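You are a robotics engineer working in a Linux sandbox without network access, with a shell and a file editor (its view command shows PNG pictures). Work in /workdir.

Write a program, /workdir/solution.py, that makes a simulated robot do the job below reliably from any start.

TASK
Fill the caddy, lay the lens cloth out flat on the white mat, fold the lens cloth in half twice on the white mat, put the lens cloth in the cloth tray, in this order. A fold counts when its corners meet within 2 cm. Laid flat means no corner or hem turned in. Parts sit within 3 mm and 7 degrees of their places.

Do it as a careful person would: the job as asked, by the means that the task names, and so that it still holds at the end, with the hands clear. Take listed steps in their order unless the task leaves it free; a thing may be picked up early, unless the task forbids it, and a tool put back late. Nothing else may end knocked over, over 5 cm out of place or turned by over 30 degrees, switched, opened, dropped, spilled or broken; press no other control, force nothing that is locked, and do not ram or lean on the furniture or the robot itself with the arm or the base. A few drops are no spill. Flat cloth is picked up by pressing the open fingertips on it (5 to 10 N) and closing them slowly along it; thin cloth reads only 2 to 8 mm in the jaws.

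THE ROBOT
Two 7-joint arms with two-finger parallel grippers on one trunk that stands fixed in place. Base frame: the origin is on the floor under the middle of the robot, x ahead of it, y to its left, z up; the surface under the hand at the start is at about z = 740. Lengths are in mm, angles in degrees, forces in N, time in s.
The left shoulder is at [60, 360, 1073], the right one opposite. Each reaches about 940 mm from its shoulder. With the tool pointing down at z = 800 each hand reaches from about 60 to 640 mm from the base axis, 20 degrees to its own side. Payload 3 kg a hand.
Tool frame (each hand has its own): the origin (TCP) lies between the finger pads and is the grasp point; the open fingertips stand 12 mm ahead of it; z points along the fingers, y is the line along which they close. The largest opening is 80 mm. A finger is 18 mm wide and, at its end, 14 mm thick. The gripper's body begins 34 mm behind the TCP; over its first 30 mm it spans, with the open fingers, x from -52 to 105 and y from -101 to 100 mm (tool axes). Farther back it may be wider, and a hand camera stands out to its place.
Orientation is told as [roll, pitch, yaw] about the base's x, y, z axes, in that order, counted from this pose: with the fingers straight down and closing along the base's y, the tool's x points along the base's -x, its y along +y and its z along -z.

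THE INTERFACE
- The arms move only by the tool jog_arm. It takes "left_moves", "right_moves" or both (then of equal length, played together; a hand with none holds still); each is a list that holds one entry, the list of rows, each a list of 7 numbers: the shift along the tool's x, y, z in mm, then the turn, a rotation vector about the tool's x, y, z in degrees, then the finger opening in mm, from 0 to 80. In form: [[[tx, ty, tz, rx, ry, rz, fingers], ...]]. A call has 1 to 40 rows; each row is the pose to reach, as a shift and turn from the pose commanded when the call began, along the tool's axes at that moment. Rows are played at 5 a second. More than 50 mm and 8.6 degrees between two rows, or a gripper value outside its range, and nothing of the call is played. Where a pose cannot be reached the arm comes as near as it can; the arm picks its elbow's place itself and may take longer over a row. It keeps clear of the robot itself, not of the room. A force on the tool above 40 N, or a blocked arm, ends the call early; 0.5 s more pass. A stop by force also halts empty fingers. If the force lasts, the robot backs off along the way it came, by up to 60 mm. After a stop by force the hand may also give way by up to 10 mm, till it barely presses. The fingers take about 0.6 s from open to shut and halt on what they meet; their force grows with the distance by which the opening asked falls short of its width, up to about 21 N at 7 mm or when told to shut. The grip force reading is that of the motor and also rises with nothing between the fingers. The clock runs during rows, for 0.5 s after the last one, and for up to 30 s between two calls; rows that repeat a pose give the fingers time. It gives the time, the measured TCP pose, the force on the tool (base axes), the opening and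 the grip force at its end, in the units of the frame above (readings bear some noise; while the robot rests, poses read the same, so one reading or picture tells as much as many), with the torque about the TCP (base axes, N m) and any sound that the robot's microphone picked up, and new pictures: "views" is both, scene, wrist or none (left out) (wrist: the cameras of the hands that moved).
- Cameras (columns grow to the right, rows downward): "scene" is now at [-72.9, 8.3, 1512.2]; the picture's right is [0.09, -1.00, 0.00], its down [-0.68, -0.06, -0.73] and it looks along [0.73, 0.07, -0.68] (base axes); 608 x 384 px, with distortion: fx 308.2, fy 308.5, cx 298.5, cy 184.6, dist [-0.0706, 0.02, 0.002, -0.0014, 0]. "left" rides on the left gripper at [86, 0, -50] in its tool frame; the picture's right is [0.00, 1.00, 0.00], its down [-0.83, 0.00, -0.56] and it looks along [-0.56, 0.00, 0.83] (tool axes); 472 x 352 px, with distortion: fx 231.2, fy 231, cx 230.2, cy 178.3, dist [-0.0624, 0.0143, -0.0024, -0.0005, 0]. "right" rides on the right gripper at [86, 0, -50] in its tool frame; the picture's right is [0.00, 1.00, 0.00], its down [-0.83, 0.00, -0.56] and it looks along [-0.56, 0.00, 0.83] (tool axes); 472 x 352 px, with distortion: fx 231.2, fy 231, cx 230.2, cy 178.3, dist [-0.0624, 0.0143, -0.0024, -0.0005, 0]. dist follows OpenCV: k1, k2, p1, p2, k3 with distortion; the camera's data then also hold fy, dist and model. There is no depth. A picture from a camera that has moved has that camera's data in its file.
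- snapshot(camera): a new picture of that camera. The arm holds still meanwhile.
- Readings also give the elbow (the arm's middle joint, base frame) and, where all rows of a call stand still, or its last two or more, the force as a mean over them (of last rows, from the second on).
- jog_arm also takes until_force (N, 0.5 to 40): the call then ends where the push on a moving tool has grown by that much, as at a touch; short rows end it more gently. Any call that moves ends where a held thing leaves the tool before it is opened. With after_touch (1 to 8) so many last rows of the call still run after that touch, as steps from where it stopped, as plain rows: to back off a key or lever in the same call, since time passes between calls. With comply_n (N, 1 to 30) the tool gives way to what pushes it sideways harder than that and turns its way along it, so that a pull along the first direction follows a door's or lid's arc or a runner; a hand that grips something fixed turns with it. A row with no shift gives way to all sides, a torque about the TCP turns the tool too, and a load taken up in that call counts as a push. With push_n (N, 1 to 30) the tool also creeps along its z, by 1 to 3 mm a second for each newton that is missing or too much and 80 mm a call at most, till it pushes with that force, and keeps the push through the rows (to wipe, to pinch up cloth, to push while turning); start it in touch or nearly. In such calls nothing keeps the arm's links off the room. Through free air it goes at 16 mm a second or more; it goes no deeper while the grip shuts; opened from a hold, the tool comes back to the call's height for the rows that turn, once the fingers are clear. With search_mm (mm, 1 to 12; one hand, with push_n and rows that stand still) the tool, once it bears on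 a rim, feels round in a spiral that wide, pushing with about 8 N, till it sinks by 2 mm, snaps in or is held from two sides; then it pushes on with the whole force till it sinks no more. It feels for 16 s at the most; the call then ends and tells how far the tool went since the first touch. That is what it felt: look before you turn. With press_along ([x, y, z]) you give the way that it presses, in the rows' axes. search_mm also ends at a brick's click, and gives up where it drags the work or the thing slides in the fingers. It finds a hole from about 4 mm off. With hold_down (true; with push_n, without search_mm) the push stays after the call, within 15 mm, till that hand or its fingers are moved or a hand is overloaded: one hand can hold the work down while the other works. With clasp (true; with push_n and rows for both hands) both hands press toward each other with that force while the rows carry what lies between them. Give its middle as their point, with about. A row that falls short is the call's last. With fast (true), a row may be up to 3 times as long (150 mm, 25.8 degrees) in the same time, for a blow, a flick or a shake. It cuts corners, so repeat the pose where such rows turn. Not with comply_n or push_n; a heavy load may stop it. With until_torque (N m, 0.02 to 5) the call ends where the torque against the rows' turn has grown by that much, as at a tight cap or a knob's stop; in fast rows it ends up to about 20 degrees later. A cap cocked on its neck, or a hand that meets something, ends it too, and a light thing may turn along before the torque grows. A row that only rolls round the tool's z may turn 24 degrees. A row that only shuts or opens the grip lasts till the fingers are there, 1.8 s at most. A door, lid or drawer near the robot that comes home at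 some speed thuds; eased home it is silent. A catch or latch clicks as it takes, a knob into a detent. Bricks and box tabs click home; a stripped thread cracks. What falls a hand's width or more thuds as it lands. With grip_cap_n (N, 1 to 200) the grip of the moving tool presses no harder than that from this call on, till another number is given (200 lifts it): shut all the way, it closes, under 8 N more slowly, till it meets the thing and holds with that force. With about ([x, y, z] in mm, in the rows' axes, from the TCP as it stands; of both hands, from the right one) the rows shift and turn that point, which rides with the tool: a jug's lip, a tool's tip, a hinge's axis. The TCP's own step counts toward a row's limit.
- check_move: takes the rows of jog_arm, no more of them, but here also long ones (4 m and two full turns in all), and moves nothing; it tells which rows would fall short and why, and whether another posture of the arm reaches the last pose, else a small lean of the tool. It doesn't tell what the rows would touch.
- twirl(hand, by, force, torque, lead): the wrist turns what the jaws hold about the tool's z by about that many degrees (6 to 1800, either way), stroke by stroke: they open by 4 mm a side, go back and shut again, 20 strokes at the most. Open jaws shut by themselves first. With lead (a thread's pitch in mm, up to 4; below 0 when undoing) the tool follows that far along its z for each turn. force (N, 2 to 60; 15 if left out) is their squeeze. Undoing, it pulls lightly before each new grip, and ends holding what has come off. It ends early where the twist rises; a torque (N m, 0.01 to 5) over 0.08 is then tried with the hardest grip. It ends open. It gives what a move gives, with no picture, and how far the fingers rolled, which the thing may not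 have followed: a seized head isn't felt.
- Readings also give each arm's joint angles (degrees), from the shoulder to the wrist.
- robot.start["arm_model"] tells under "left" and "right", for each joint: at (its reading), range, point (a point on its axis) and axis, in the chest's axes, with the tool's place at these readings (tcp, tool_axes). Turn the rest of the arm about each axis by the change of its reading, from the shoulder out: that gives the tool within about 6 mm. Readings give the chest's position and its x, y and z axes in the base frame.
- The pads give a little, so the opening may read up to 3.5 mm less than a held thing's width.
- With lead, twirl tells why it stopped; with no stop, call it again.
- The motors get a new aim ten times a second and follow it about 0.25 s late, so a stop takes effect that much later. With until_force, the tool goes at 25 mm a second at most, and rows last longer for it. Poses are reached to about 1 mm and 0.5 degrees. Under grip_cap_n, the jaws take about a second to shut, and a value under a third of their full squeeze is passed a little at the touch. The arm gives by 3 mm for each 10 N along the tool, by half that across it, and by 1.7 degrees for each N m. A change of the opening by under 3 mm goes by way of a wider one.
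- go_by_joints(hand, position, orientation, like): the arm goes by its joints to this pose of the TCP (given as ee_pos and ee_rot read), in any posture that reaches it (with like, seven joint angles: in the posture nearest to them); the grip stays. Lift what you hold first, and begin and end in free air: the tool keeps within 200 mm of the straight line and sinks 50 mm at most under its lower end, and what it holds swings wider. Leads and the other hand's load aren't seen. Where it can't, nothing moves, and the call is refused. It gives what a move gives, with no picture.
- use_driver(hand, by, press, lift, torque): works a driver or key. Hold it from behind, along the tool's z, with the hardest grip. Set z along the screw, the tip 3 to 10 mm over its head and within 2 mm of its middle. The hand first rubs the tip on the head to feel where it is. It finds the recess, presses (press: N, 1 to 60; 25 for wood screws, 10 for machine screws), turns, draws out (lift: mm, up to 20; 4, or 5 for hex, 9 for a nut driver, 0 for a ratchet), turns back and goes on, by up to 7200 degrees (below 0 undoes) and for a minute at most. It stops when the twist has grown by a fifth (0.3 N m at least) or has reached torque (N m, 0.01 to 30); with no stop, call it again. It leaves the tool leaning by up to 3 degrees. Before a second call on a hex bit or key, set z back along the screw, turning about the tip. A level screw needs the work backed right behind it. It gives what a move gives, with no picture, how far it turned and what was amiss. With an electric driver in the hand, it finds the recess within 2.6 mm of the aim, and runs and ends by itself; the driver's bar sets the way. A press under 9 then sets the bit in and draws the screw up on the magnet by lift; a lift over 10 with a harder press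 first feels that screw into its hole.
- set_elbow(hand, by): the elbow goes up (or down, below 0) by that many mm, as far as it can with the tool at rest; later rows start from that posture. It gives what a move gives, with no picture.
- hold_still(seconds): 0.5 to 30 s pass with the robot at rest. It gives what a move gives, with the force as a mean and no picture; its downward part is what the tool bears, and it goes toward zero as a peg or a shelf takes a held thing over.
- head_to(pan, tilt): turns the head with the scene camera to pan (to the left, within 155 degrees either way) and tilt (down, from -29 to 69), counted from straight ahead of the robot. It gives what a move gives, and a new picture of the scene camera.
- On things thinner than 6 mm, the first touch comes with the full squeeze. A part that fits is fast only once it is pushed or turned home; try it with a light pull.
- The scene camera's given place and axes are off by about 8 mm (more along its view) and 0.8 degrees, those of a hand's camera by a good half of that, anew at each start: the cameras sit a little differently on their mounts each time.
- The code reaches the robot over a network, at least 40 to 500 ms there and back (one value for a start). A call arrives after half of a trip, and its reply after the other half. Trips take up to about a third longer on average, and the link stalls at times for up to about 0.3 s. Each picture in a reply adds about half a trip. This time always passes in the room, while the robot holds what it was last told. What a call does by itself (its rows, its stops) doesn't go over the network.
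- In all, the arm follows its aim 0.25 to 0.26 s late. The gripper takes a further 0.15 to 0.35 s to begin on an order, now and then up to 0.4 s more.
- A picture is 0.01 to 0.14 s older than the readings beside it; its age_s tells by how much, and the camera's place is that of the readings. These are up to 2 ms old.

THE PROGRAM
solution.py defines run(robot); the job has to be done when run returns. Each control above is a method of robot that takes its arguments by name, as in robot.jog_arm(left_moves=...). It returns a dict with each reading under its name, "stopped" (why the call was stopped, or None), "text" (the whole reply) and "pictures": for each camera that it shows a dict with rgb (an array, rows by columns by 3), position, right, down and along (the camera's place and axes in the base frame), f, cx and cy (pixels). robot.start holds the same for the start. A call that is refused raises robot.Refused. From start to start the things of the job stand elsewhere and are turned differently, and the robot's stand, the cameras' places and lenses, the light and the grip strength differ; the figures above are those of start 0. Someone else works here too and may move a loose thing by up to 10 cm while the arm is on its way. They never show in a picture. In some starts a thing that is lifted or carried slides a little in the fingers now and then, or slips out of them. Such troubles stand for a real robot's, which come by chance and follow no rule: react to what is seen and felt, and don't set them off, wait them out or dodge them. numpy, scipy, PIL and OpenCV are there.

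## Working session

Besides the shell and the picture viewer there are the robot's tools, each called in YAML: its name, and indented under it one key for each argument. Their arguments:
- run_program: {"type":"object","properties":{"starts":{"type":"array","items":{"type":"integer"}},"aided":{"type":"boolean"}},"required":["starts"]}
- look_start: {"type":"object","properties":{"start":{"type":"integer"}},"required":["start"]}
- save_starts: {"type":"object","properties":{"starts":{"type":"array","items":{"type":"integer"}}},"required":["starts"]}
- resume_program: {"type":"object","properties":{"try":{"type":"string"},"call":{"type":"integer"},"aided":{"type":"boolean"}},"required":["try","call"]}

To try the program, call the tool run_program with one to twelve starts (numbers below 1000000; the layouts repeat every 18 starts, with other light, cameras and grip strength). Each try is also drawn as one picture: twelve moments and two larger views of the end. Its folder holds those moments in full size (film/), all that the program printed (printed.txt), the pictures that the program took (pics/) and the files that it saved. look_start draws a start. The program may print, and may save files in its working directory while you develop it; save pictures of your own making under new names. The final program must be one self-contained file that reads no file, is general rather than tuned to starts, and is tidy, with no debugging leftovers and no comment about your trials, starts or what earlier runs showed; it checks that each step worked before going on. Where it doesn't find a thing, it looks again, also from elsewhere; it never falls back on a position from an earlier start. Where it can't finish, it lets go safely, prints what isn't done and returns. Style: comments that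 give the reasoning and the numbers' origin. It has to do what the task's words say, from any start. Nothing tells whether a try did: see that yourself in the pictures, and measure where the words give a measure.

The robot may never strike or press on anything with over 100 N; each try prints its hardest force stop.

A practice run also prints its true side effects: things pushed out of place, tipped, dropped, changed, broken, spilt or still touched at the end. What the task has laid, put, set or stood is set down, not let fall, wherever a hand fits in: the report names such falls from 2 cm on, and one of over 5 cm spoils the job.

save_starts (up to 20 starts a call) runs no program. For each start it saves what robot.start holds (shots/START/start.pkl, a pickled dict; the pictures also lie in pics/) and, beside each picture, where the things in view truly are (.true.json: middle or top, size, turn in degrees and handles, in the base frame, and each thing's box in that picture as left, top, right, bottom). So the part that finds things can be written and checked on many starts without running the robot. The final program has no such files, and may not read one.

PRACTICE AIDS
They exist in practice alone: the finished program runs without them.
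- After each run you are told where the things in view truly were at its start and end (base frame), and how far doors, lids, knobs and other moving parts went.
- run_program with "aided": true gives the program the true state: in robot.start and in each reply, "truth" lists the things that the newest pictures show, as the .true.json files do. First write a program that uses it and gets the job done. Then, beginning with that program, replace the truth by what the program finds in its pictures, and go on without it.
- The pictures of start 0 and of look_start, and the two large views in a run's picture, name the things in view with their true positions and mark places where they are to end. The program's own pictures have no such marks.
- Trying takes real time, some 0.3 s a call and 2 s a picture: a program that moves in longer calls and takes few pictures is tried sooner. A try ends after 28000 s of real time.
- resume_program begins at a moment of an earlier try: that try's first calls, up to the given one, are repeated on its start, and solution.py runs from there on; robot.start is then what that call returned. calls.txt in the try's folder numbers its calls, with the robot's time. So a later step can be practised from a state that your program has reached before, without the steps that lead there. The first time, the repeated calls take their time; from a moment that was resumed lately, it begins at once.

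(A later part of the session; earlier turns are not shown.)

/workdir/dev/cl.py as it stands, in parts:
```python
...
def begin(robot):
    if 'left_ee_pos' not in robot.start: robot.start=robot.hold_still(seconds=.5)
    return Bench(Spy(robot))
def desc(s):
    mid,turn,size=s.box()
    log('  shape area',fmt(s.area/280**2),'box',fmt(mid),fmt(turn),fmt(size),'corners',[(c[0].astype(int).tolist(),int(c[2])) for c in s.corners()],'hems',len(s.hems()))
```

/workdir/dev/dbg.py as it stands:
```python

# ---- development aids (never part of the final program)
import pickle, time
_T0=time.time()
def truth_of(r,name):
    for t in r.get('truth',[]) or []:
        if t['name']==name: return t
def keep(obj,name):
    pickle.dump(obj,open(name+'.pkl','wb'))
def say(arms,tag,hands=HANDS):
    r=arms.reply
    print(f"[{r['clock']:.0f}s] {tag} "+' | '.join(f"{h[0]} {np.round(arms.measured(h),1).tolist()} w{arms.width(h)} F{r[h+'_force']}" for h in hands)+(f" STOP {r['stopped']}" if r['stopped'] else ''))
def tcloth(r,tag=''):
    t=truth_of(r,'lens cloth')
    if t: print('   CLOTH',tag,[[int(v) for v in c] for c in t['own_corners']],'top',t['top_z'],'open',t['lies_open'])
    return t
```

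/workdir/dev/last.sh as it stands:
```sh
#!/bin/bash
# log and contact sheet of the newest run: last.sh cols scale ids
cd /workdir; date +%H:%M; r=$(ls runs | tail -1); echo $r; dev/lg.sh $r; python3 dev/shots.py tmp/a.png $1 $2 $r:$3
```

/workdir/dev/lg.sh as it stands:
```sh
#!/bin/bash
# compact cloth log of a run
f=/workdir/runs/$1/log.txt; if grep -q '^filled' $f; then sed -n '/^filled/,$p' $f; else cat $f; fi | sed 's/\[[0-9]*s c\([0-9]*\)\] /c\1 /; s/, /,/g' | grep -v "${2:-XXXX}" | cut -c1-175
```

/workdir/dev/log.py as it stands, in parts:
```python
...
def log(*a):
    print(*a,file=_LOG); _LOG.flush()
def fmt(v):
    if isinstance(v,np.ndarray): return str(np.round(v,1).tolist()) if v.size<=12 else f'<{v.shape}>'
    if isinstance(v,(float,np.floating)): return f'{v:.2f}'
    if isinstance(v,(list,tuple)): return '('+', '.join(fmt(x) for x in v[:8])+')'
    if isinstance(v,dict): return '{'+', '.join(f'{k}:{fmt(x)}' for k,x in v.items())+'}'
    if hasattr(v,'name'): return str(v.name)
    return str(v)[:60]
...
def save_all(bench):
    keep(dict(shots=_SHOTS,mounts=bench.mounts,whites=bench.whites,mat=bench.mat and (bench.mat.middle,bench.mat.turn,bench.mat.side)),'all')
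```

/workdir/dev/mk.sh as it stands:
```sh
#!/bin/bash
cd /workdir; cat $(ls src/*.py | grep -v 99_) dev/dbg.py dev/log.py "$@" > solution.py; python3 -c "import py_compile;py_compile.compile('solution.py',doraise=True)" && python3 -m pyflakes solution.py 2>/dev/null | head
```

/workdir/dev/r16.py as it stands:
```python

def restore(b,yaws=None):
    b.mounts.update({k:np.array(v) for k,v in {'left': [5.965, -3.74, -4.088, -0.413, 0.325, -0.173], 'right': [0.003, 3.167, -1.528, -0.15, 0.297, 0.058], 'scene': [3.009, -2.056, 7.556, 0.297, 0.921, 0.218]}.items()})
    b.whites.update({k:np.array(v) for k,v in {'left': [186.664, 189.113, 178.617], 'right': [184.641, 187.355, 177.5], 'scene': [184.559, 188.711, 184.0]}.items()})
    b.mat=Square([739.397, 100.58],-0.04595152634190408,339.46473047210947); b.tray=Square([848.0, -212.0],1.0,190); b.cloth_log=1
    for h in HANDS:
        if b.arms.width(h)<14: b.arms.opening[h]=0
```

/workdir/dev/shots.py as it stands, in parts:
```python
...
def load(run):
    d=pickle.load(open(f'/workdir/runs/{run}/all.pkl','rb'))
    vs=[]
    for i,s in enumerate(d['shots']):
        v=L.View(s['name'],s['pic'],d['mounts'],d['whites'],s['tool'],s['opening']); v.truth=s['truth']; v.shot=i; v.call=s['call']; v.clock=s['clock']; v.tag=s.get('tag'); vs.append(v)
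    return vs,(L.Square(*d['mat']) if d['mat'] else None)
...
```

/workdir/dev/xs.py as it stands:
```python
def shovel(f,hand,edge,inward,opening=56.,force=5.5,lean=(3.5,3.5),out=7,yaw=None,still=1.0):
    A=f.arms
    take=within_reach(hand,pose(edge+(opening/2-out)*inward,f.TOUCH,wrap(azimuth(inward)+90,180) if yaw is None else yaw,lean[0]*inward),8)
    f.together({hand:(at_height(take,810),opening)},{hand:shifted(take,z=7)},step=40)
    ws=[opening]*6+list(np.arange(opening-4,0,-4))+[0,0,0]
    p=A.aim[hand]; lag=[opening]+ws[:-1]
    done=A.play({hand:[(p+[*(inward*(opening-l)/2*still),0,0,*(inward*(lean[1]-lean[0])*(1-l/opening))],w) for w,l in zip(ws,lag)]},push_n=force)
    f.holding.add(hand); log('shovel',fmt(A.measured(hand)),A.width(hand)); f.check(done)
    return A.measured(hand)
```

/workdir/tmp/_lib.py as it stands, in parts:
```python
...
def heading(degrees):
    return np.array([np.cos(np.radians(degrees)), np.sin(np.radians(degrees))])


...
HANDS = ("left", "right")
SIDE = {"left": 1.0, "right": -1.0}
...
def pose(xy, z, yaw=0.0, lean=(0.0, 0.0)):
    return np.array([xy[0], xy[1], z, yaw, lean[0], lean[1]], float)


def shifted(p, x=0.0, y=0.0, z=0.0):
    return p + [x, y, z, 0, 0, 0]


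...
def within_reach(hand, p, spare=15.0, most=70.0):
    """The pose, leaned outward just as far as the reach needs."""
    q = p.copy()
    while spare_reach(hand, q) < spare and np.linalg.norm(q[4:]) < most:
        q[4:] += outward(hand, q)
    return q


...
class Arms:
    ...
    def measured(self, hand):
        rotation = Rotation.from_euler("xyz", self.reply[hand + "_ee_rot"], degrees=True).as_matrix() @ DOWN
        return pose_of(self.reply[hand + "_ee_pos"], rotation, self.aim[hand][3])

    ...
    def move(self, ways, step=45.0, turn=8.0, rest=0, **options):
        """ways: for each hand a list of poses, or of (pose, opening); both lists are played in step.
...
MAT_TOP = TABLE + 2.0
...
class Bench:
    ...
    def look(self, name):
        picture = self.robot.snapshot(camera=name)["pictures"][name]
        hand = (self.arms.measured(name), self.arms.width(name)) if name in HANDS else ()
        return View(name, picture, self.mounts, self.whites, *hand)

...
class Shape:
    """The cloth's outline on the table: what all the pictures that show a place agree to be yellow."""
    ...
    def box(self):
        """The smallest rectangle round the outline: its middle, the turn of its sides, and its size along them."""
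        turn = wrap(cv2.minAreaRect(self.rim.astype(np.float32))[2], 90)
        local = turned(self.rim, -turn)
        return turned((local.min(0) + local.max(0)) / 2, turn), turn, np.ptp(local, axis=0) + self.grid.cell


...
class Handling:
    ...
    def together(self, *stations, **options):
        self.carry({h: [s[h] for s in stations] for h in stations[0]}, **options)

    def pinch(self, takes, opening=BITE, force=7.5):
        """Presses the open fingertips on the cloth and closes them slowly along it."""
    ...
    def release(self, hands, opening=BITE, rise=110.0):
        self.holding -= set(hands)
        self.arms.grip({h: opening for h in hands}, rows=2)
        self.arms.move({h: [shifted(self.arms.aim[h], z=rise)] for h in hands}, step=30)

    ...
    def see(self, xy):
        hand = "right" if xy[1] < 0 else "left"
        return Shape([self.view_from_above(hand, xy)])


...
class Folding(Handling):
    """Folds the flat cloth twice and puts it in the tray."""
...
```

```bash
/workdir/dev/last.sh 4 0.7 1,5,9,13,4,8,12,16
```

```text
16:41
037_start16
c1 shot 0 left own [[747,-61,743],[749,-59,744],[746,215,743],[747,212,743]] top 752.0 open 0.51
{'opening': 64,'lean': (0.8,0.8),'force': 12}
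shovel [686.4,161.4,755.6,0.2,0.5,-0.7] 4.2
c4 shot 1 left own [[747,-61,743],[750,-56,744],[726,200,744],[726,200,743]] top 774.0 open 0.45
   c5 off left [660.0,54.0,1032.0,0.0,0.0,0.0] [-1.0,-3.2,-7.0,-0.3,-0.1,0.0] [40.4,25.1,-15.7,91.7,7.3,64.3,22.6]
c6 shot 2 left own [[704,60,766],[717,48,785],[715,71,1022],[710,78,1014]] top 1044.0 open 0.1
   c7 off left [660.0,204.0,768.0,0.0,0.0,0.0] [-2.4,-4.0,-6.3,0.0,-0.3,0.0] [28.3,41.5,-13.0,109.1,16.8,31.5,4.1]
c8 shot 3 left own [[704,-46,743],[718,-27,743],[706,232,759],[707,226,743]] top 780.0 open 0.45
   c11 off left [570.0,100.0,1030.0,0.0,0.0,0.0] [-1.9,-4.4,-6.9,0.0,-0.3,0.0] [41.8,7.4,-14.8,116.8,2.4,56.4,25.8]
c12 shot 4 left own [[704,-46,743],[718,-27,743],[700,235,743],[711,229,743]] top 769.0 open 0.49
{'opening': 64,'lean': (0,0),'force': 12}
shovel [653.6,5.4,755.6,-0.4,-0.0,-0.3] 3.0
c15 shot 5 left own [[692,-23,743],[701,-22,775],[701,235,743],[711,230,743]] top 775.0 open 0.44
   c16 off left [660.0,146.0,1032.0,0.0,0.0,0.0] [-1.1,5.1,-6.8,0.2,-0.3,-0.0] [32.6,17.8,-14.9,102.2,5.3,61.0,16.0]
c17 shot 6 left own [[696,124,1009],[703,118,1038],[715,136,773],[707,134,771]] top 1041.0 open 0.07
   c18 off left [660.0,-4.0,768.0,0.0,0.0,0.0] [-0.7,6.6,-7.5,0.2,-0.3,0.3] [38.6,51.9,-9.1,87.7,10.7,41.7,25.0]
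c19 shot 7 left own [[702,-20,743],[705,-26,758],[719,246,743],[707,246,743]] top 774.0 open 0.47
c23 shot 8 left own [[704,-23,743],[715,-28,752],[719,246,743],[707,246,743]] top 768.0 open 0.49
{'opening': 52,'lean': (0.8,0.8),'force': 12}
   c24 off left [655.8,234.7,763.0,0.7,0.0,-0.8] [-2.3,5.5,-6.9,0.3,-0.4,0.2] [24.6,40.7,-12.6,111.7,18.1,29.7,0.1]
shovel [655.8,215.9,755.9,1.2,-0.1,-0.7] 2.0
c26 shot 9 left own [[705,-29,743],[719,-22,743],[709,234,759],[706,245,743]] top 761.0 open 0.48
c28 shot 10 left own [[681,43,743],[639,77,762],[716,40,1001],[693,51,864]] top 1029.0 open 0.14
c30 shot 11 left own [[660,-13,743],[632,-14,743],[717,198,745],[664,74,743]] top 777.0 open 0.41
c34 shot 12 left own [[660,-13,743],[632,-14,743],[717,199,743],[664,74,743]] top 778.0 open 0.43
{'opening': 78,'lean': (0.8,0.8),'force': 12}
shovel [648.2,-13.1,756.6,4.6,0.2,0.4] 2.8
c37 shot 13 left own [[658,0,742],[626,-16,748],[716,199,743],[664,74,743]] top 775.0 open 0.37
   c38 off left [660.0,146.0,1032.0,0.0,0.0,0.0] [0.2,3.8,-9.3,0.1,-0.6,0.3] [31.5,18.4,-13.6,101.6,4.7,61.3,16.4]
c39 shot 14 left own [[667,144,992],[637,149,1014],[643,142,770],[623,112,834]] top 1035.0 open 0.14
   c40 off left [660.0,-4.0,768.0,0.0,0.0,0.0] [-1.9,5.9,-7.8,0.2,-0.6,0.6] [37.9,51.9,-8.2,87.5,9.4,42.0,25.9]
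c41 shot 15 left own [[665,18,742],[635,1,752],[607,247,748],[615,161,743]] top 772.0 open 0.35
   c44 off left [570.0,100.0,1030.0,0.0,0.0,0.0] [1.9,3.3,-6.3,0.2,-0.4,0.6] [40.9,7.5,-14.7,116.4,1.9,57.0,25.5]
c45 shot 16 left own [[666,18,743],[638,-1,752],[605,247,748],[615,161,743]] top 769.0 open 0.38
```

View /workdir/tmp/a.png

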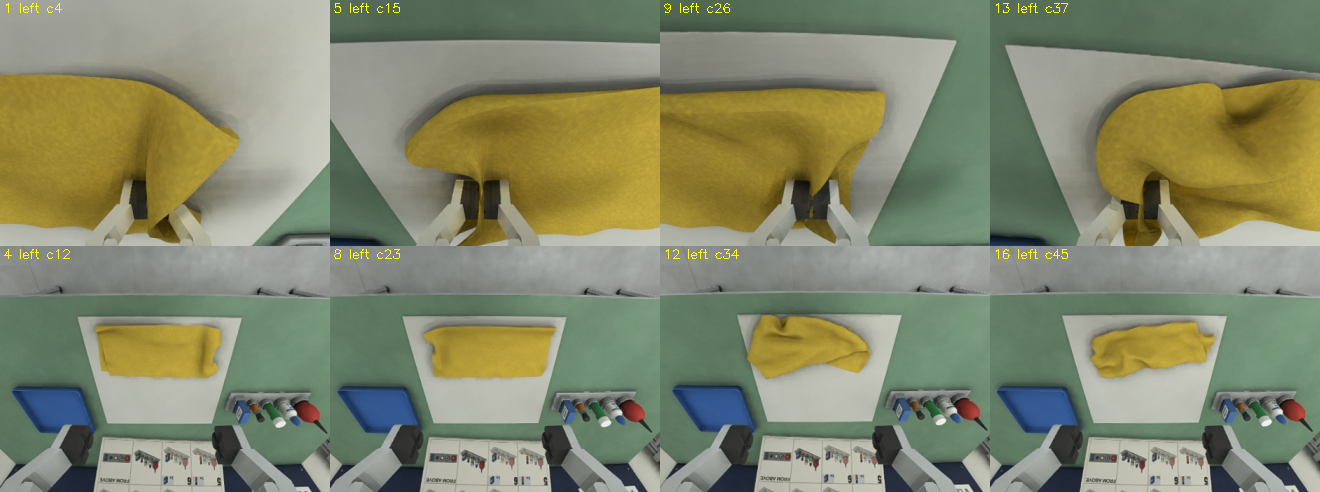

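```bash
cd /workdir; cat > dev/x12.py <<'E'
def run(robot):
    b=begin(robot); A=b.arms; restore(b); b.cloth_log=0
    def pair(mid,ang,gap,tilt,z=830,yl=None):
        d=heading(ang)   # from the right hand to the left one
        return {'left':pose(mid+d*gap/2,z,(ang+180 if ang<=-90 else ang-180) if yl is None else yl,-tilt*d),'right':pose(mid-d*gap/2,z,ang,tilt*d)}
    try:
        for name,mid,ang in (('A',np.array([660.,80]),90),('B',np.array([660.,80]),0),('C',np.array([660.,80]),45)):
            P=pair(mid,ang,280,15); ok=A.move({h:[(P[h],40)] for h in HANDS})
            for gap,tilt in ((190,15),(125,15),(125,8),(125,0)):
                P=pair(mid,ang,gap,tilt); ok=A.move({h:[P[h]] for h in HANDS},step=10,turn=2,rest=2,until_force=8)
                log(name,gap,tilt,ok,*[f"{h[0]} err {fmt(A.measured(h)-P[h])} F {A.reply[h+'_force']} el {A.reply[h+'_elbow']}" for h in HANDS])
                if not ok or tilt!=8 and gap==125: b.look('scene'); log(A.reply['text'][-200:] if not ok else '')
                if not ok: break
            P=pair(mid,ang,280,15); ok=A.move({h:[(P[h],40)] for h in HANDS})
    except (Trouble,Mishap) as e: print('TROUBLE',e)
    finally: save_all(b); print(round(time.time()-_T0))
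E
dev/mk.sh dev/cl.py dev/r16.py dev/xs.py dev/x12.py; sed -i 's/cut -c1-175/cut -c1-${W:-175}/' dev/lg.sh
```

```text
(no output)
```

resume_program:
  try: "031_start16"
  call: 178

```text
start 16: the program ran to its end; ended at 438 s after 23 calls; force stops 0; side effects: none; picture: runs/038_start16/film.png
truly, at the start (base frame, mm): air blower middle [692.0, 411.0, 794.0], turned -64.0 degrees; fluid bottle middle [668.0, 549.0, 782.0], turned -121.0 degrees; swab tube middle [655.0, 301.0, 780.0], turned 85.0 degrees; dust brush middle [741.0, 160.0, 775.0], turned 176.0 degrees; tissue pack middle [695.0, 341.0, 770.0], turned -177.0 degrees; lens cloth middle [609.0, -225.0, 757.0], its own corners [[692.0, -250.0, 741.0], [596.0, -316.0, 752.0], [563.0, -292.0, 741.0], [581.0, -95.0, 764.0]], 33% lying open; white mat top [740.0, 100.0, 742.0], turned -90.0 degrees; clean tray top [851.0, -208.0, 744.0], turned -90.0 degrees; caddy middle [810.0, 415.0, 752.0], turned -90.0 degrees
truly, at the end (base frame, mm): air blower middle [810.0, 508.0, 802.0], turned -64.0 degrees; fluid bottle middle [809.0, 453.0, 790.0], turned -121.0 degrees; swab tube middle [809.0, 406.0, 788.0], turned 85.0 degrees; dust brush middle [810.0, 363.0, 781.0], turned 175.0 degrees; tissue pack middle [809.0, 321.0, 778.0], turned 180.0 degrees; lens cloth middle [686.0, 78.0, 743.0], its own corners [[747.0, -61.0, 743.0], [749.0, -59.0, 744.0], [746.0, 215.0, 743.0], [747.0, 212.0, 743.0]], 51% lying open; white mat top [740.0, 100.0, 742.0], turned -90.0 degrees; clean tray top [851.0, -208.0, 744.0], turned -90.0 degrees; caddy middle [809.0, 415.0, 752.0], turned -90.0 degrees; leaflet middle [1092.0, 103.0, 873.0], turned -94.0 degrees; cloth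 tray middle [851.0, -208.0, 750.0], turned -90.0 degrees
34
```

```bash
W=230 /workdir/dev/last.sh 3 0.8 0-5
```

```text
16:43
038_start16
A 190 15 True l err [1.1,-0.3,0.7,-0.1,0.1,-0.2] F [0.1,0.9,0.1] el [289.6,300.5,1296.3] r err [1.7,-0.2,0.9,-0.2,0.1,0.1] F [0.2,-0.4,0.2] el [273.2,-194.2,1253.0]
A 125 15 True l err [0.2,-0.7,0.9,0.0,0.1,-0.1] F [-0.8,-0.4,-0.4] el [311.2,348.9,1283.3] r err [1.9,0.0,1.2,-0.2,0.1,0.1] F [0.6,0.5,0.3] el [276.8,-183.3,1243.5]

A 125 8 True l err [-0.1,-0.9,0.6,0.1,0.1,-0.3] F [0.5,-0.1,0.5] el [323.0,389.5,1262.9] r err [1.3,-1.0,1.1,-0.1,0.3,-0.0] F [0.5,0.4,-0.2] el [268.6,-167.2,1235.6]
A 125 0 True l err [0.6,-0.2,1.0,0.2,0.1,0.0] F [-0.8,1.6,0.0] el [349.0,470.2,1178.8] r err [1.0,-0.4,0.8,-0.2,-0.1,-0.1] F [0.2,0.2,0.7] el [261.9,-152.9,1225.5]

B 190 15 True l err [0.7,-0.3,-0.5,0.1,-0.2,0.4] F [0.3,0.6,0.6] el [376.0,270.8,1077.8] r err [1.3,-0.8,-0.1,-0.4,-0.5,-0.1] F [0.4,0.6,0.0] el [146.9,-89.2,1235.2]
B 125 15 True l err [0.7,-0.5,0.1,0.1,-0.2,0.4] F [0.1,-0.1,0.0] el [381.3,333.5,1123.2] r err [-0.2,0.0,0.0,-0.4,-0.5,-0.1] F [-0.4,0.1,0.2] el [166.7,-89.8,1223.1]

c13 !! jog_arm stopped: stopped in row 2 (left hand): the arm was blocked (arm near the other arm); the commanded pose is now the measured one
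B 125 8 False l err [0.6,-0.7,-0.4,0.1,-6.9,0.1] F [0.1,0.7,0.9] el [383.6,335.9,1126.0] r err [-0.4,0.0,0.0,-0.4,6.5,-0.1] F [-0.4,1.0,-0.3] el [166.7,-89.8,1223.1]
0,1.0,0.0001],[0.0,-0.0001,1.0]]
head pan,tilt: [8.7,45.3]
stops so far: 1
stopped in row 2 (left hand): the arm was blocked (arm near the other arm); the commanded pose is now the measured one
C 190 15 True l err [1.1,1.5,0.2,-0.2,-0.0,-0.1] F [-0.6,-0.6,0.2] el [363.1,384.6,1188.5] r err [0.9,-0.4,-0.3,-0.1,0.1,-0.2] F [0.4,-0.4,0.1] el [216.9,-162.9,1283.8]
C 125 15 True l err [0.3,2.1,0.9,-0.2,-0.0,-0.1] F [0.7,0.7,0.0] el [356.1,381.8,1206.6] r err [-0.3,-0.2,-0.3,-0.1,0.1,-0.2] F [0.1,-0.1,0.5] el [226.4,-157.1,1266.3]

C 125 8 True l err [0.1,2.5,1.0,-0.1,-0.2,-0.2] F [-0.2,0.9,-0.8] el [352.6,372.6,1219.9] r err [-0.3,-0.2,-0.6,-0.2,0.3,-0.2] F [0.2,0.7,0.1] el [222.5,-142.5,1252.0]
c21 !! jog_arm stopped: stopped in row 4 (left hand): the arm was blocked (arm near the other arm); the commanded pose is now the measured one
C 125 0 False l err [-0.1,0.8,1.7,-0.2,-3.1,-3.2] F [-0.3,0.0,-0.4] el [346.8,369.2,1221.7] r err [-0.3,0.6,0.3,-0.2,3.2,3.0] F [-0.7,-0.1,-0.5] el [225.0,-140.9,1251.0]
.0,0.0001],[-0.0001,-0.0001,1.0]]
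head pan,tilt: [8.7,45.3]
stops so far: 2
stopped in row 4 (left hand): the arm was blocked (arm near the other arm); the commanded pose is now the measured one
```

View /workdir/tmp/a.png

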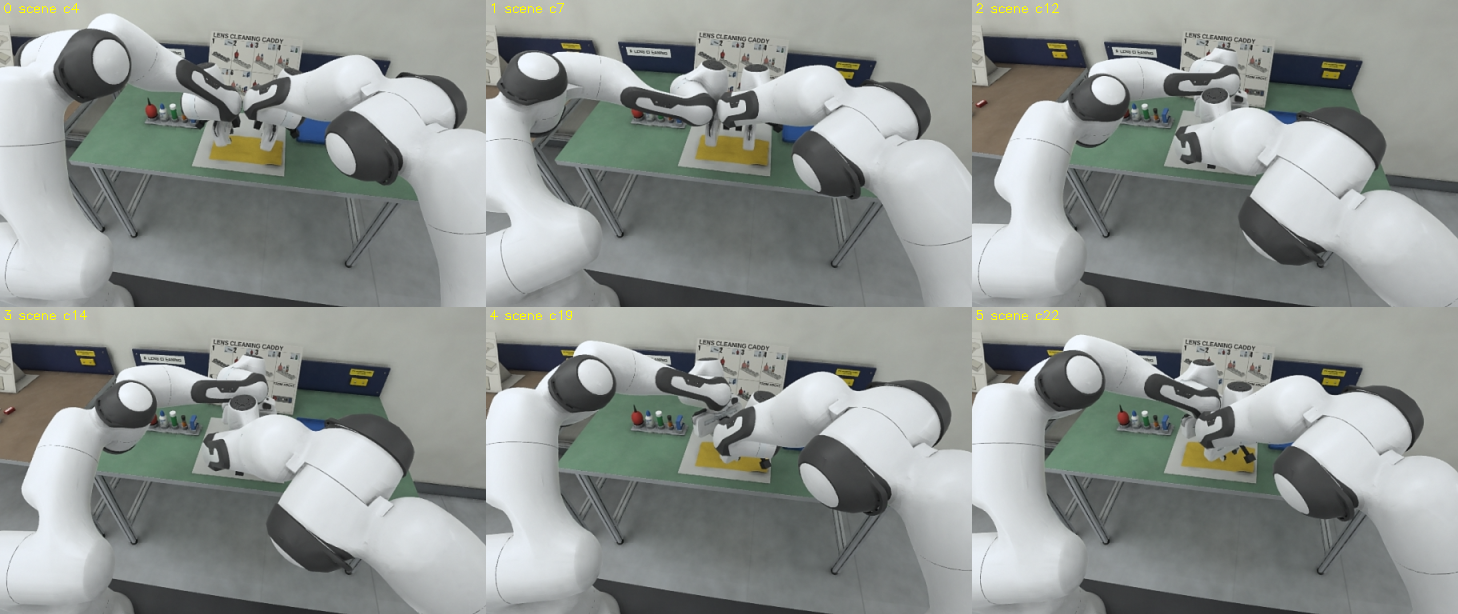

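```bash
cd /workdir; cat > dev/xs.py <<'E'
def pair(mid,ang,gap,z,tilt=8.):
    d=heading(ang)
    return {h:within_reach(h,pose(np.asarray(mid)+SIDE[h]*d*gap/2,z,ang-180*(h=='left'),-tilt*SIDE[h]*d),8) for h in HANDS}
def sync(A):
    for h in HANDS: A.aim[h]=A.measured(h)
def lay(f,ang,gap,depth,end,way,tilt=8):
    st=[(depth+50,depth+40),(depth+50,depth+8),(depth-10,depth-25),(25,45),(0,24)]
    f.together(*[pair(end-a*way,ang,gap,MAT_TOP+z,tilt) for a,z in st],step=30,rest=1)
E
cat > dev/x13.py <<'E'
def run(robot):
    b=begin(robot); A=b.arms; restore(b)
    try:
        f=Folding(b)
        s=Shape([b.look('left')]); middle, turn, size = s.box()
        gap = size[1] - 2 * 22
        f.pinch(pair(middle,turn+90,gap,f.TOUCH,0),opening=62)
        f.together({h: shifted(A.aim[h], z=170) for h in HANDS}, step=25,rest=2); sync(A)
        mid=np.array([715.,230])
        f.together(*[pair(middle+(mid-middle)*k/4,90-90*k/4,gap,925,8) for k in (1,2,3,4)],rest=1); b.look('scene')
        lay(f,0,gap,130,np.array([718.,75]),np.array([0,-1.]),5); b.look('scene')
        f.release(HANDS, 40)
        s=f.see(np.array([715.,130])); desc(s); log('fold1',_CLOCK)
    except (Trouble,Mishap) as e: print('TROUBLE',e); b.look('left'); b.look('right')
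    finally: save_all(b); print(round(time.time()-_T0))
E
dev/mk.sh dev/cl.py dev/r16.py dev/xs.py dev/x13.py
```

```text
(no output)
```

resume_program:
  try: "030_start16"
  call: 165
  aided: true

```text
start 16: the program ran to its end; ended at 390 s after 7 calls; force stops 0; side effects: clean cloth is still touched; picture: runs/039_start16/film.png
truly, at the start (base frame, mm): air blower middle [692.0, 411.0, 794.0], turned -64.0 degrees; fluid bottle middle [668.0, 549.0, 782.0], turned -121.0 degrees; swab tube middle [655.0, 301.0, 780.0], turned 85.0 degrees; dust brush middle [741.0, 160.0, 775.0], turned 176.0 degrees; tissue pack middle [695.0, 341.0, 770.0], turned -177.0 degrees; lens cloth middle [609.0, -225.0, 757.0], its own corners [[692.0, -250.0, 741.0], [596.0, -316.0, 752.0], [563.0, -292.0, 741.0], [581.0, -95.0, 764.0]], 33% lying open; white mat top [740.0, 100.0, 742.0], turned -90.0 degrees; clean tray top [851.0, -208.0, 744.0], turned -90.0 degrees; caddy middle [810.0, 415.0, 752.0], turned -90.0 degrees
truly, at the end (base frame, mm): air blower middle [810.0, 508.0, 802.0], turned -64.0 degrees; fluid bottle middle [809.0, 453.0, 790.0], turned -121.0 degrees; swab tube middle [809.0, 406.0, 788.0], turned 85.0 degrees; dust brush middle [810.0, 363.0, 781.0], turned 175.0 degrees; tissue pack middle [809.0, 321.0, 778.0], turned 180.0 degrees; lens cloth middle [714.0, 210.0, 855.0], its own corners [[590.0, 189.0, 791.0], [589.0, 158.0, 798.0], [845.0, 230.0, 797.0], [843.0, 244.0, 798.0]], 13% lying open; white mat top [740.0, 100.0, 742.0], turned -90.0 degrees; caddy middle [809.0, 415.0, 752.0], turned -90.0 degrees; leaflet middle [1092.0, 103.0, 873.0], turned -94.0 degrees
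TROUBLE stopped in row 16 (left hand): the arm was blocked (arm near the other arm); the commanded pose is now the measured one
60
```

```bash
/workdir/dev/last.sh 3 0.8 1-3
```

```text
16:47
039_start16
c1 shot 0 left own [[573,-66,744],[852,-56,743],[839,218,743],[565,208,742]] top 747.0 open 1.0
c3 pinch l [703.8,196.0,755.5,-88.6,0.1,0.0] w2.0 F7.8 r [710.5,-42.2,755.7,91.8,0.2,0.3] w1.8 F7.3
c5 !! jog_arm stopped: stopped in row 16 (left hand): the arm was blocked (arm near the other arm); the commanded pose is now the measured one
c6 shot 1 left own [[587,213,794],[582,179,797],[844,232,797],[841,253,798]] top 931.0 open 0.13
c7 shot 2 right own [[591,188,791],[591,154,799],[846,233,798],[843,237,798]] top 931.0 open 0.13
```

View /workdir/tmp/a.png

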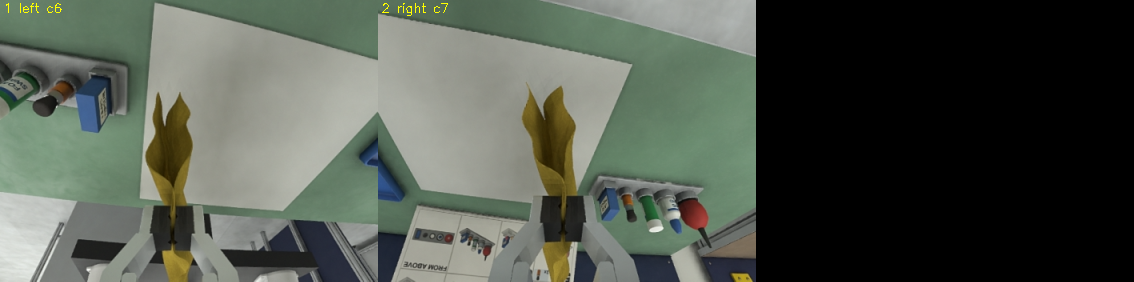

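```bash
cd /workdir; sed -i 's/mid=np.array(\[715.,230\])/mid=np.array([718.,130])/; s/np.array(\[718.,75\])/np.array([718.,-15])/; s/f.see(np.array(\[715.,130\]))/f.see(np.array([715.,50]))/' dev/x13.py; dev/mk.sh dev/cl.py dev/r16.py dev/xs.py dev/x13.py; python3 - <<'E'
import json,glob
for s in range(18):
    fs=glob.glob(f'/workdir/shots/{s}/pics/*scene*.true.json')
    if not fs: continue
    d=json.load(open(fs[0])); d=d if isinstance(d,list) else d.get('things',d)
    o={t['name']:t for t in d}
    g=lambda n:(o[n].get('top') or o[n].get('middle')) if n in o else None
    print(s,g('white mat'),g('clean tray') or g('cloth tray'),(o.get('clean tray') or {}).get('turn'),end=' | ')
E
```

```text
0 [740.0, 100.0, 742.0] [850.0, -239.0, 744.0] None | 1 [740.0, -200.0, 742.0] [943.0, -471.0, 744.0] None | 2 [740.0, 100.0, 742.0] [918.0, -220.0, 744.0] None | 3 [740.0, 200.0, 742.0] [893.0, -94.0, 744.0] None | 4 [740.0, 200.0, 742.0] [899.0, -131.0, 744.0] None | 5 [740.0, 200.0, 742.0] [903.0, -111.0, 744.0] None | 6 [740.0, 200.0, 742.0] [896.0, -119.0, 744.0] None | 7 [740.0, 200.0, 742.0] [863.0, -103.0, 744.0] None | 8 [740.0, 100.0, 742.0] [931.0, -208.0, 744.0] None | 9 [740.0, 200.0, 742.0] [885.0, -116.0, 744.0] None | 10 [740.0, 100.0, 742.0] [924.0, -215.0, 744.0] None | 11 [740.0, 100.0, 742.0] [909.0, -223.0, 744.0] None | 12 [740.0, 100.0, 742.0] [893.0, -227.0, 744.0] None | 13 [740.0, 250.0, 742.0] [836.0, -68.0, 744.0] None | 14 [740.0, 200.0, 742.0] [925.0, -114.0, 744.0] None | 15 [740.0, 100.0, 742.0] [854.0, -208.0, 744.0] None | 16 [740.0, 100.0, 742.0] [851.0, -208.0, 744.0] None | 17 [740.0, 200.0, 742.0] [866.0, -139.0, 744.0] None | 
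```

resume_program:
  try: "030_start16"
  call: 165
  aided: true

```text
start 16: the program ran to its end; ended at 392 s after 7 calls; force stops 0; side effects: clean cloth is still touched; picture: runs/040_start16/film.png
truly, at the start (base frame, mm): air blower middle [692.0, 411.0, 794.0], turned -64.0 degrees; fluid bottle middle [668.0, 549.0, 782.0], turned -121.0 degrees; swab tube middle [655.0, 301.0, 780.0], turned 85.0 degrees; dust brush middle [741.0, 160.0, 775.0], turned 176.0 degrees; tissue pack middle [695.0, 341.0, 770.0], turned -177.0 degrees; lens cloth middle [609.0, -225.0, 757.0], its own corners [[692.0, -250.0, 741.0], [596.0, -316.0, 752.0], [563.0, -292.0, 741.0], [581.0, -95.0, 764.0]], 33% lying open; white mat top [740.0, 100.0, 742.0], turned -90.0 degrees; clean tray top [851.0, -208.0, 744.0], turned -90.0 degrees; caddy middle [810.0, 415.0, 752.0], turned -90.0 degrees
truly, at the end (base frame, mm): air blower middle [810.0, 508.0, 802.0], turned -64.0 degrees; fluid bottle middle [809.0, 453.0, 790.0], turned -121.0 degrees; swab tube middle [809.0, 406.0, 788.0], turned 85.0 degrees; dust brush middle [810.0, 363.0, 781.0], turned 175.0 degrees; tissue pack middle [809.0, 321.0, 778.0], turned 180.0 degrees; lens cloth middle [718.0, 126.0, 855.0], its own corners [[575.0, 129.0, 801.0], [589.0, 93.0, 796.0], [854.0, 138.0, 794.0], [848.0, 141.0, 792.0]], 12% lying open; white mat top [740.0, 100.0, 742.0], turned -90.0 degrees; clean tray top [851.0, -208.0, 744.0], turned -90.0 degrees; leaflet middle [1092.0, 103.0, 873.0], turned -94.0 degrees; caddy middle [809.0, 415.0, 752.0], turned -90.0 degrees; cloth tray middle [851.0, -208.0, 750.0], turned -90.0 degrees
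TROUBLE stopped in row 17 (left hand): the arm was blocked (arm near the other arm); the commanded pose is now the measured one
63
```

```bash
/workdir/dev/last.sh 3 0.8 1-3
```

```text
16:49
040_start16
c1 shot 0 left own [[573,-66,744],[852,-56,743],[839,218,743],[565,208,742]] top 747.0 open 1.0
c3 pinch l [702.8,195.8,755.5,-88.5,-0.1,-0.1] w2.1 F8.4 r [709.1,-41.2,757.3,91.3,-0.4,0.2] w2.3 F7.0
c5 !! jog_arm stopped: stopped in row 17 (left hand): the arm was blocked (arm near the other arm); the commanded pose is now the measured one
c6 shot 1 left own [[575,127,801],[587,98,796],[853,130,795],[846,130,793]] top 929.0 open 0.12
c7 shot 2 right own [[575,124,800],[589,89,797],[853,143,794],[848,147,792]] top 929.0 open 0.12
```

View /workdir/tmp/a.png

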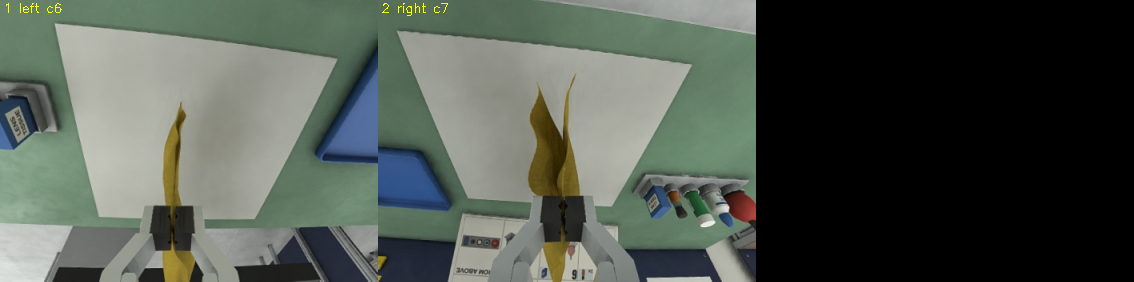

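```bash
cd /workdir; cat > dev/x13.py <<'E'
def run(robot):
    b=begin(robot); A=b.arms; restore(b)
    try:
        f=Folding(b)
        s=Shape([b.look('left')]); middle, turn, size = s.box()
        gap = size[1] - 2 * 22
        f.pinch(pair(middle,turn+90,gap,f.TOUCH,0),opening=62)
        f.together({h: shifted(A.aim[h], z=170) for h in HANDS}, step=25,rest=2); sync(A)
        ang=20; centre=np.array([718.,70]); way=heading(ang+90); end=centre+50*way; mid=end-180*way
        f.together(*[pair(middle+(mid-middle)*k/4,90+(ang-90)*k/4,gap,925,0) for k in (1,2,3,4)],step=25,turn=5,rest=3); b.look('right')
        lay(f,ang,gap,130,end,way,0); b.look('scene')
        f.release(HANDS, 40)
        s=f.see(centre); desc(s); log('fold1',_CLOCK)
    except (Trouble,Mishap) as e: print('TROUBLE',e); b.look('left'); b.look('right')
    finally: save_all(b); print(round(time.time()-_T0))
E
dev/mk.sh dev/cl.py dev/r16.py dev/xs.py dev/x13.py
```

```text
(no output)
```

resume_program:
  try: "030_start16"
  call: 165
  aided: true

```text
start 16: the program ran to its end; ended at 390 s after 7 calls; force stops 0; side effects: clean cloth is still touched; picture: runs/041_start16/film.png
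truly, at the start (base frame, mm): air blower middle [692.0, 411.0, 794.0], turned -64.0 degrees; fluid bottle middle [668.0, 549.0, 782.0], turned -121.0 degrees; swab tube middle [655.0, 301.0, 780.0], turned 85.0 degrees; dust brush middle [741.0, 160.0, 775.0], turned 176.0 degrees; tissue pack middle [695.0, 341.0, 770.0], turned -177.0 degrees; lens cloth middle [609.0, -225.0, 757.0], its own corners [[692.0, -250.0, 741.0], [596.0, -316.0, 752.0], [563.0, -292.0, 741.0], [581.0, -95.0, 764.0]], 33% lying open; white mat top [740.0, 100.0, 742.0], turned -90.0 degrees; clean tray top [851.0, -208.0, 744.0], turned -90.0 degrees; caddy middle [810.0, 415.0, 752.0], turned -90.0 degrees
truly, at the end (base frame, mm): air blower middle [810.0, 508.0, 802.0], turned -64.0 degrees; fluid bottle middle [809.0, 453.0, 790.0], turned -121.0 degrees; swab tube middle [809.0, 406.0, 788.0], turned 85.0 degrees; dust brush middle [810.0, 363.0, 781.0], turned 175.0 degrees; tissue pack middle [809.0, 321.0, 778.0], turned 180.0 degrees; lens cloth middle [764.0, -47.0, 857.0], its own corners [[631.0, -80.0, 792.0], [640.0, -98.0, 791.0], [896.0, 2.0, 806.0], [893.0, 0.0, 800.0]], 14% lying open; white mat top [740.0, 100.0, 742.0], turned -90.0 degrees; clean tray top [851.0, -208.0, 744.0], turned -90.0 degrees; leaflet middle [1092.0, 103.0, 873.0], turned -94.0 degrees; cloth tray middle [851.0, -208.0, 750.0], turned -90.0 degrees
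TROUBLE stopped in row 23 (left hand): the arm was blocked (arm near the other arm); the commanded pose is now the measured one
54
```

```bash
/workdir/dev/last.sh 3 0.8 1-3
```

```text
16:52
041_start16
c1 shot 0 left own [[573,-66,744],[852,-56,743],[839,218,743],[565,208,742]] top 747.0 open 1.0
c3 pinch l [703.8,196.0,755.5,-88.6,0.1,0.0] w2.0 F7.8 r [710.5,-42.2,755.7,91.8,0.2,0.3] w1.8 F7.3
c5 !! jog_arm stopped: stopped in row 23 (left hand): the arm was blocked (arm near the other arm); the commanded pose is now the measured one
c6 shot 1 left own [[632,-82,792],[640,-97,791],[897,0,806],[894,-2,799]] top 934.0 open 0.14
c7 shot 2 right own [[633,-88,791],[643,-105,791],[897,0,806],[894,-1,800]] top 934.0 open 0.14
```

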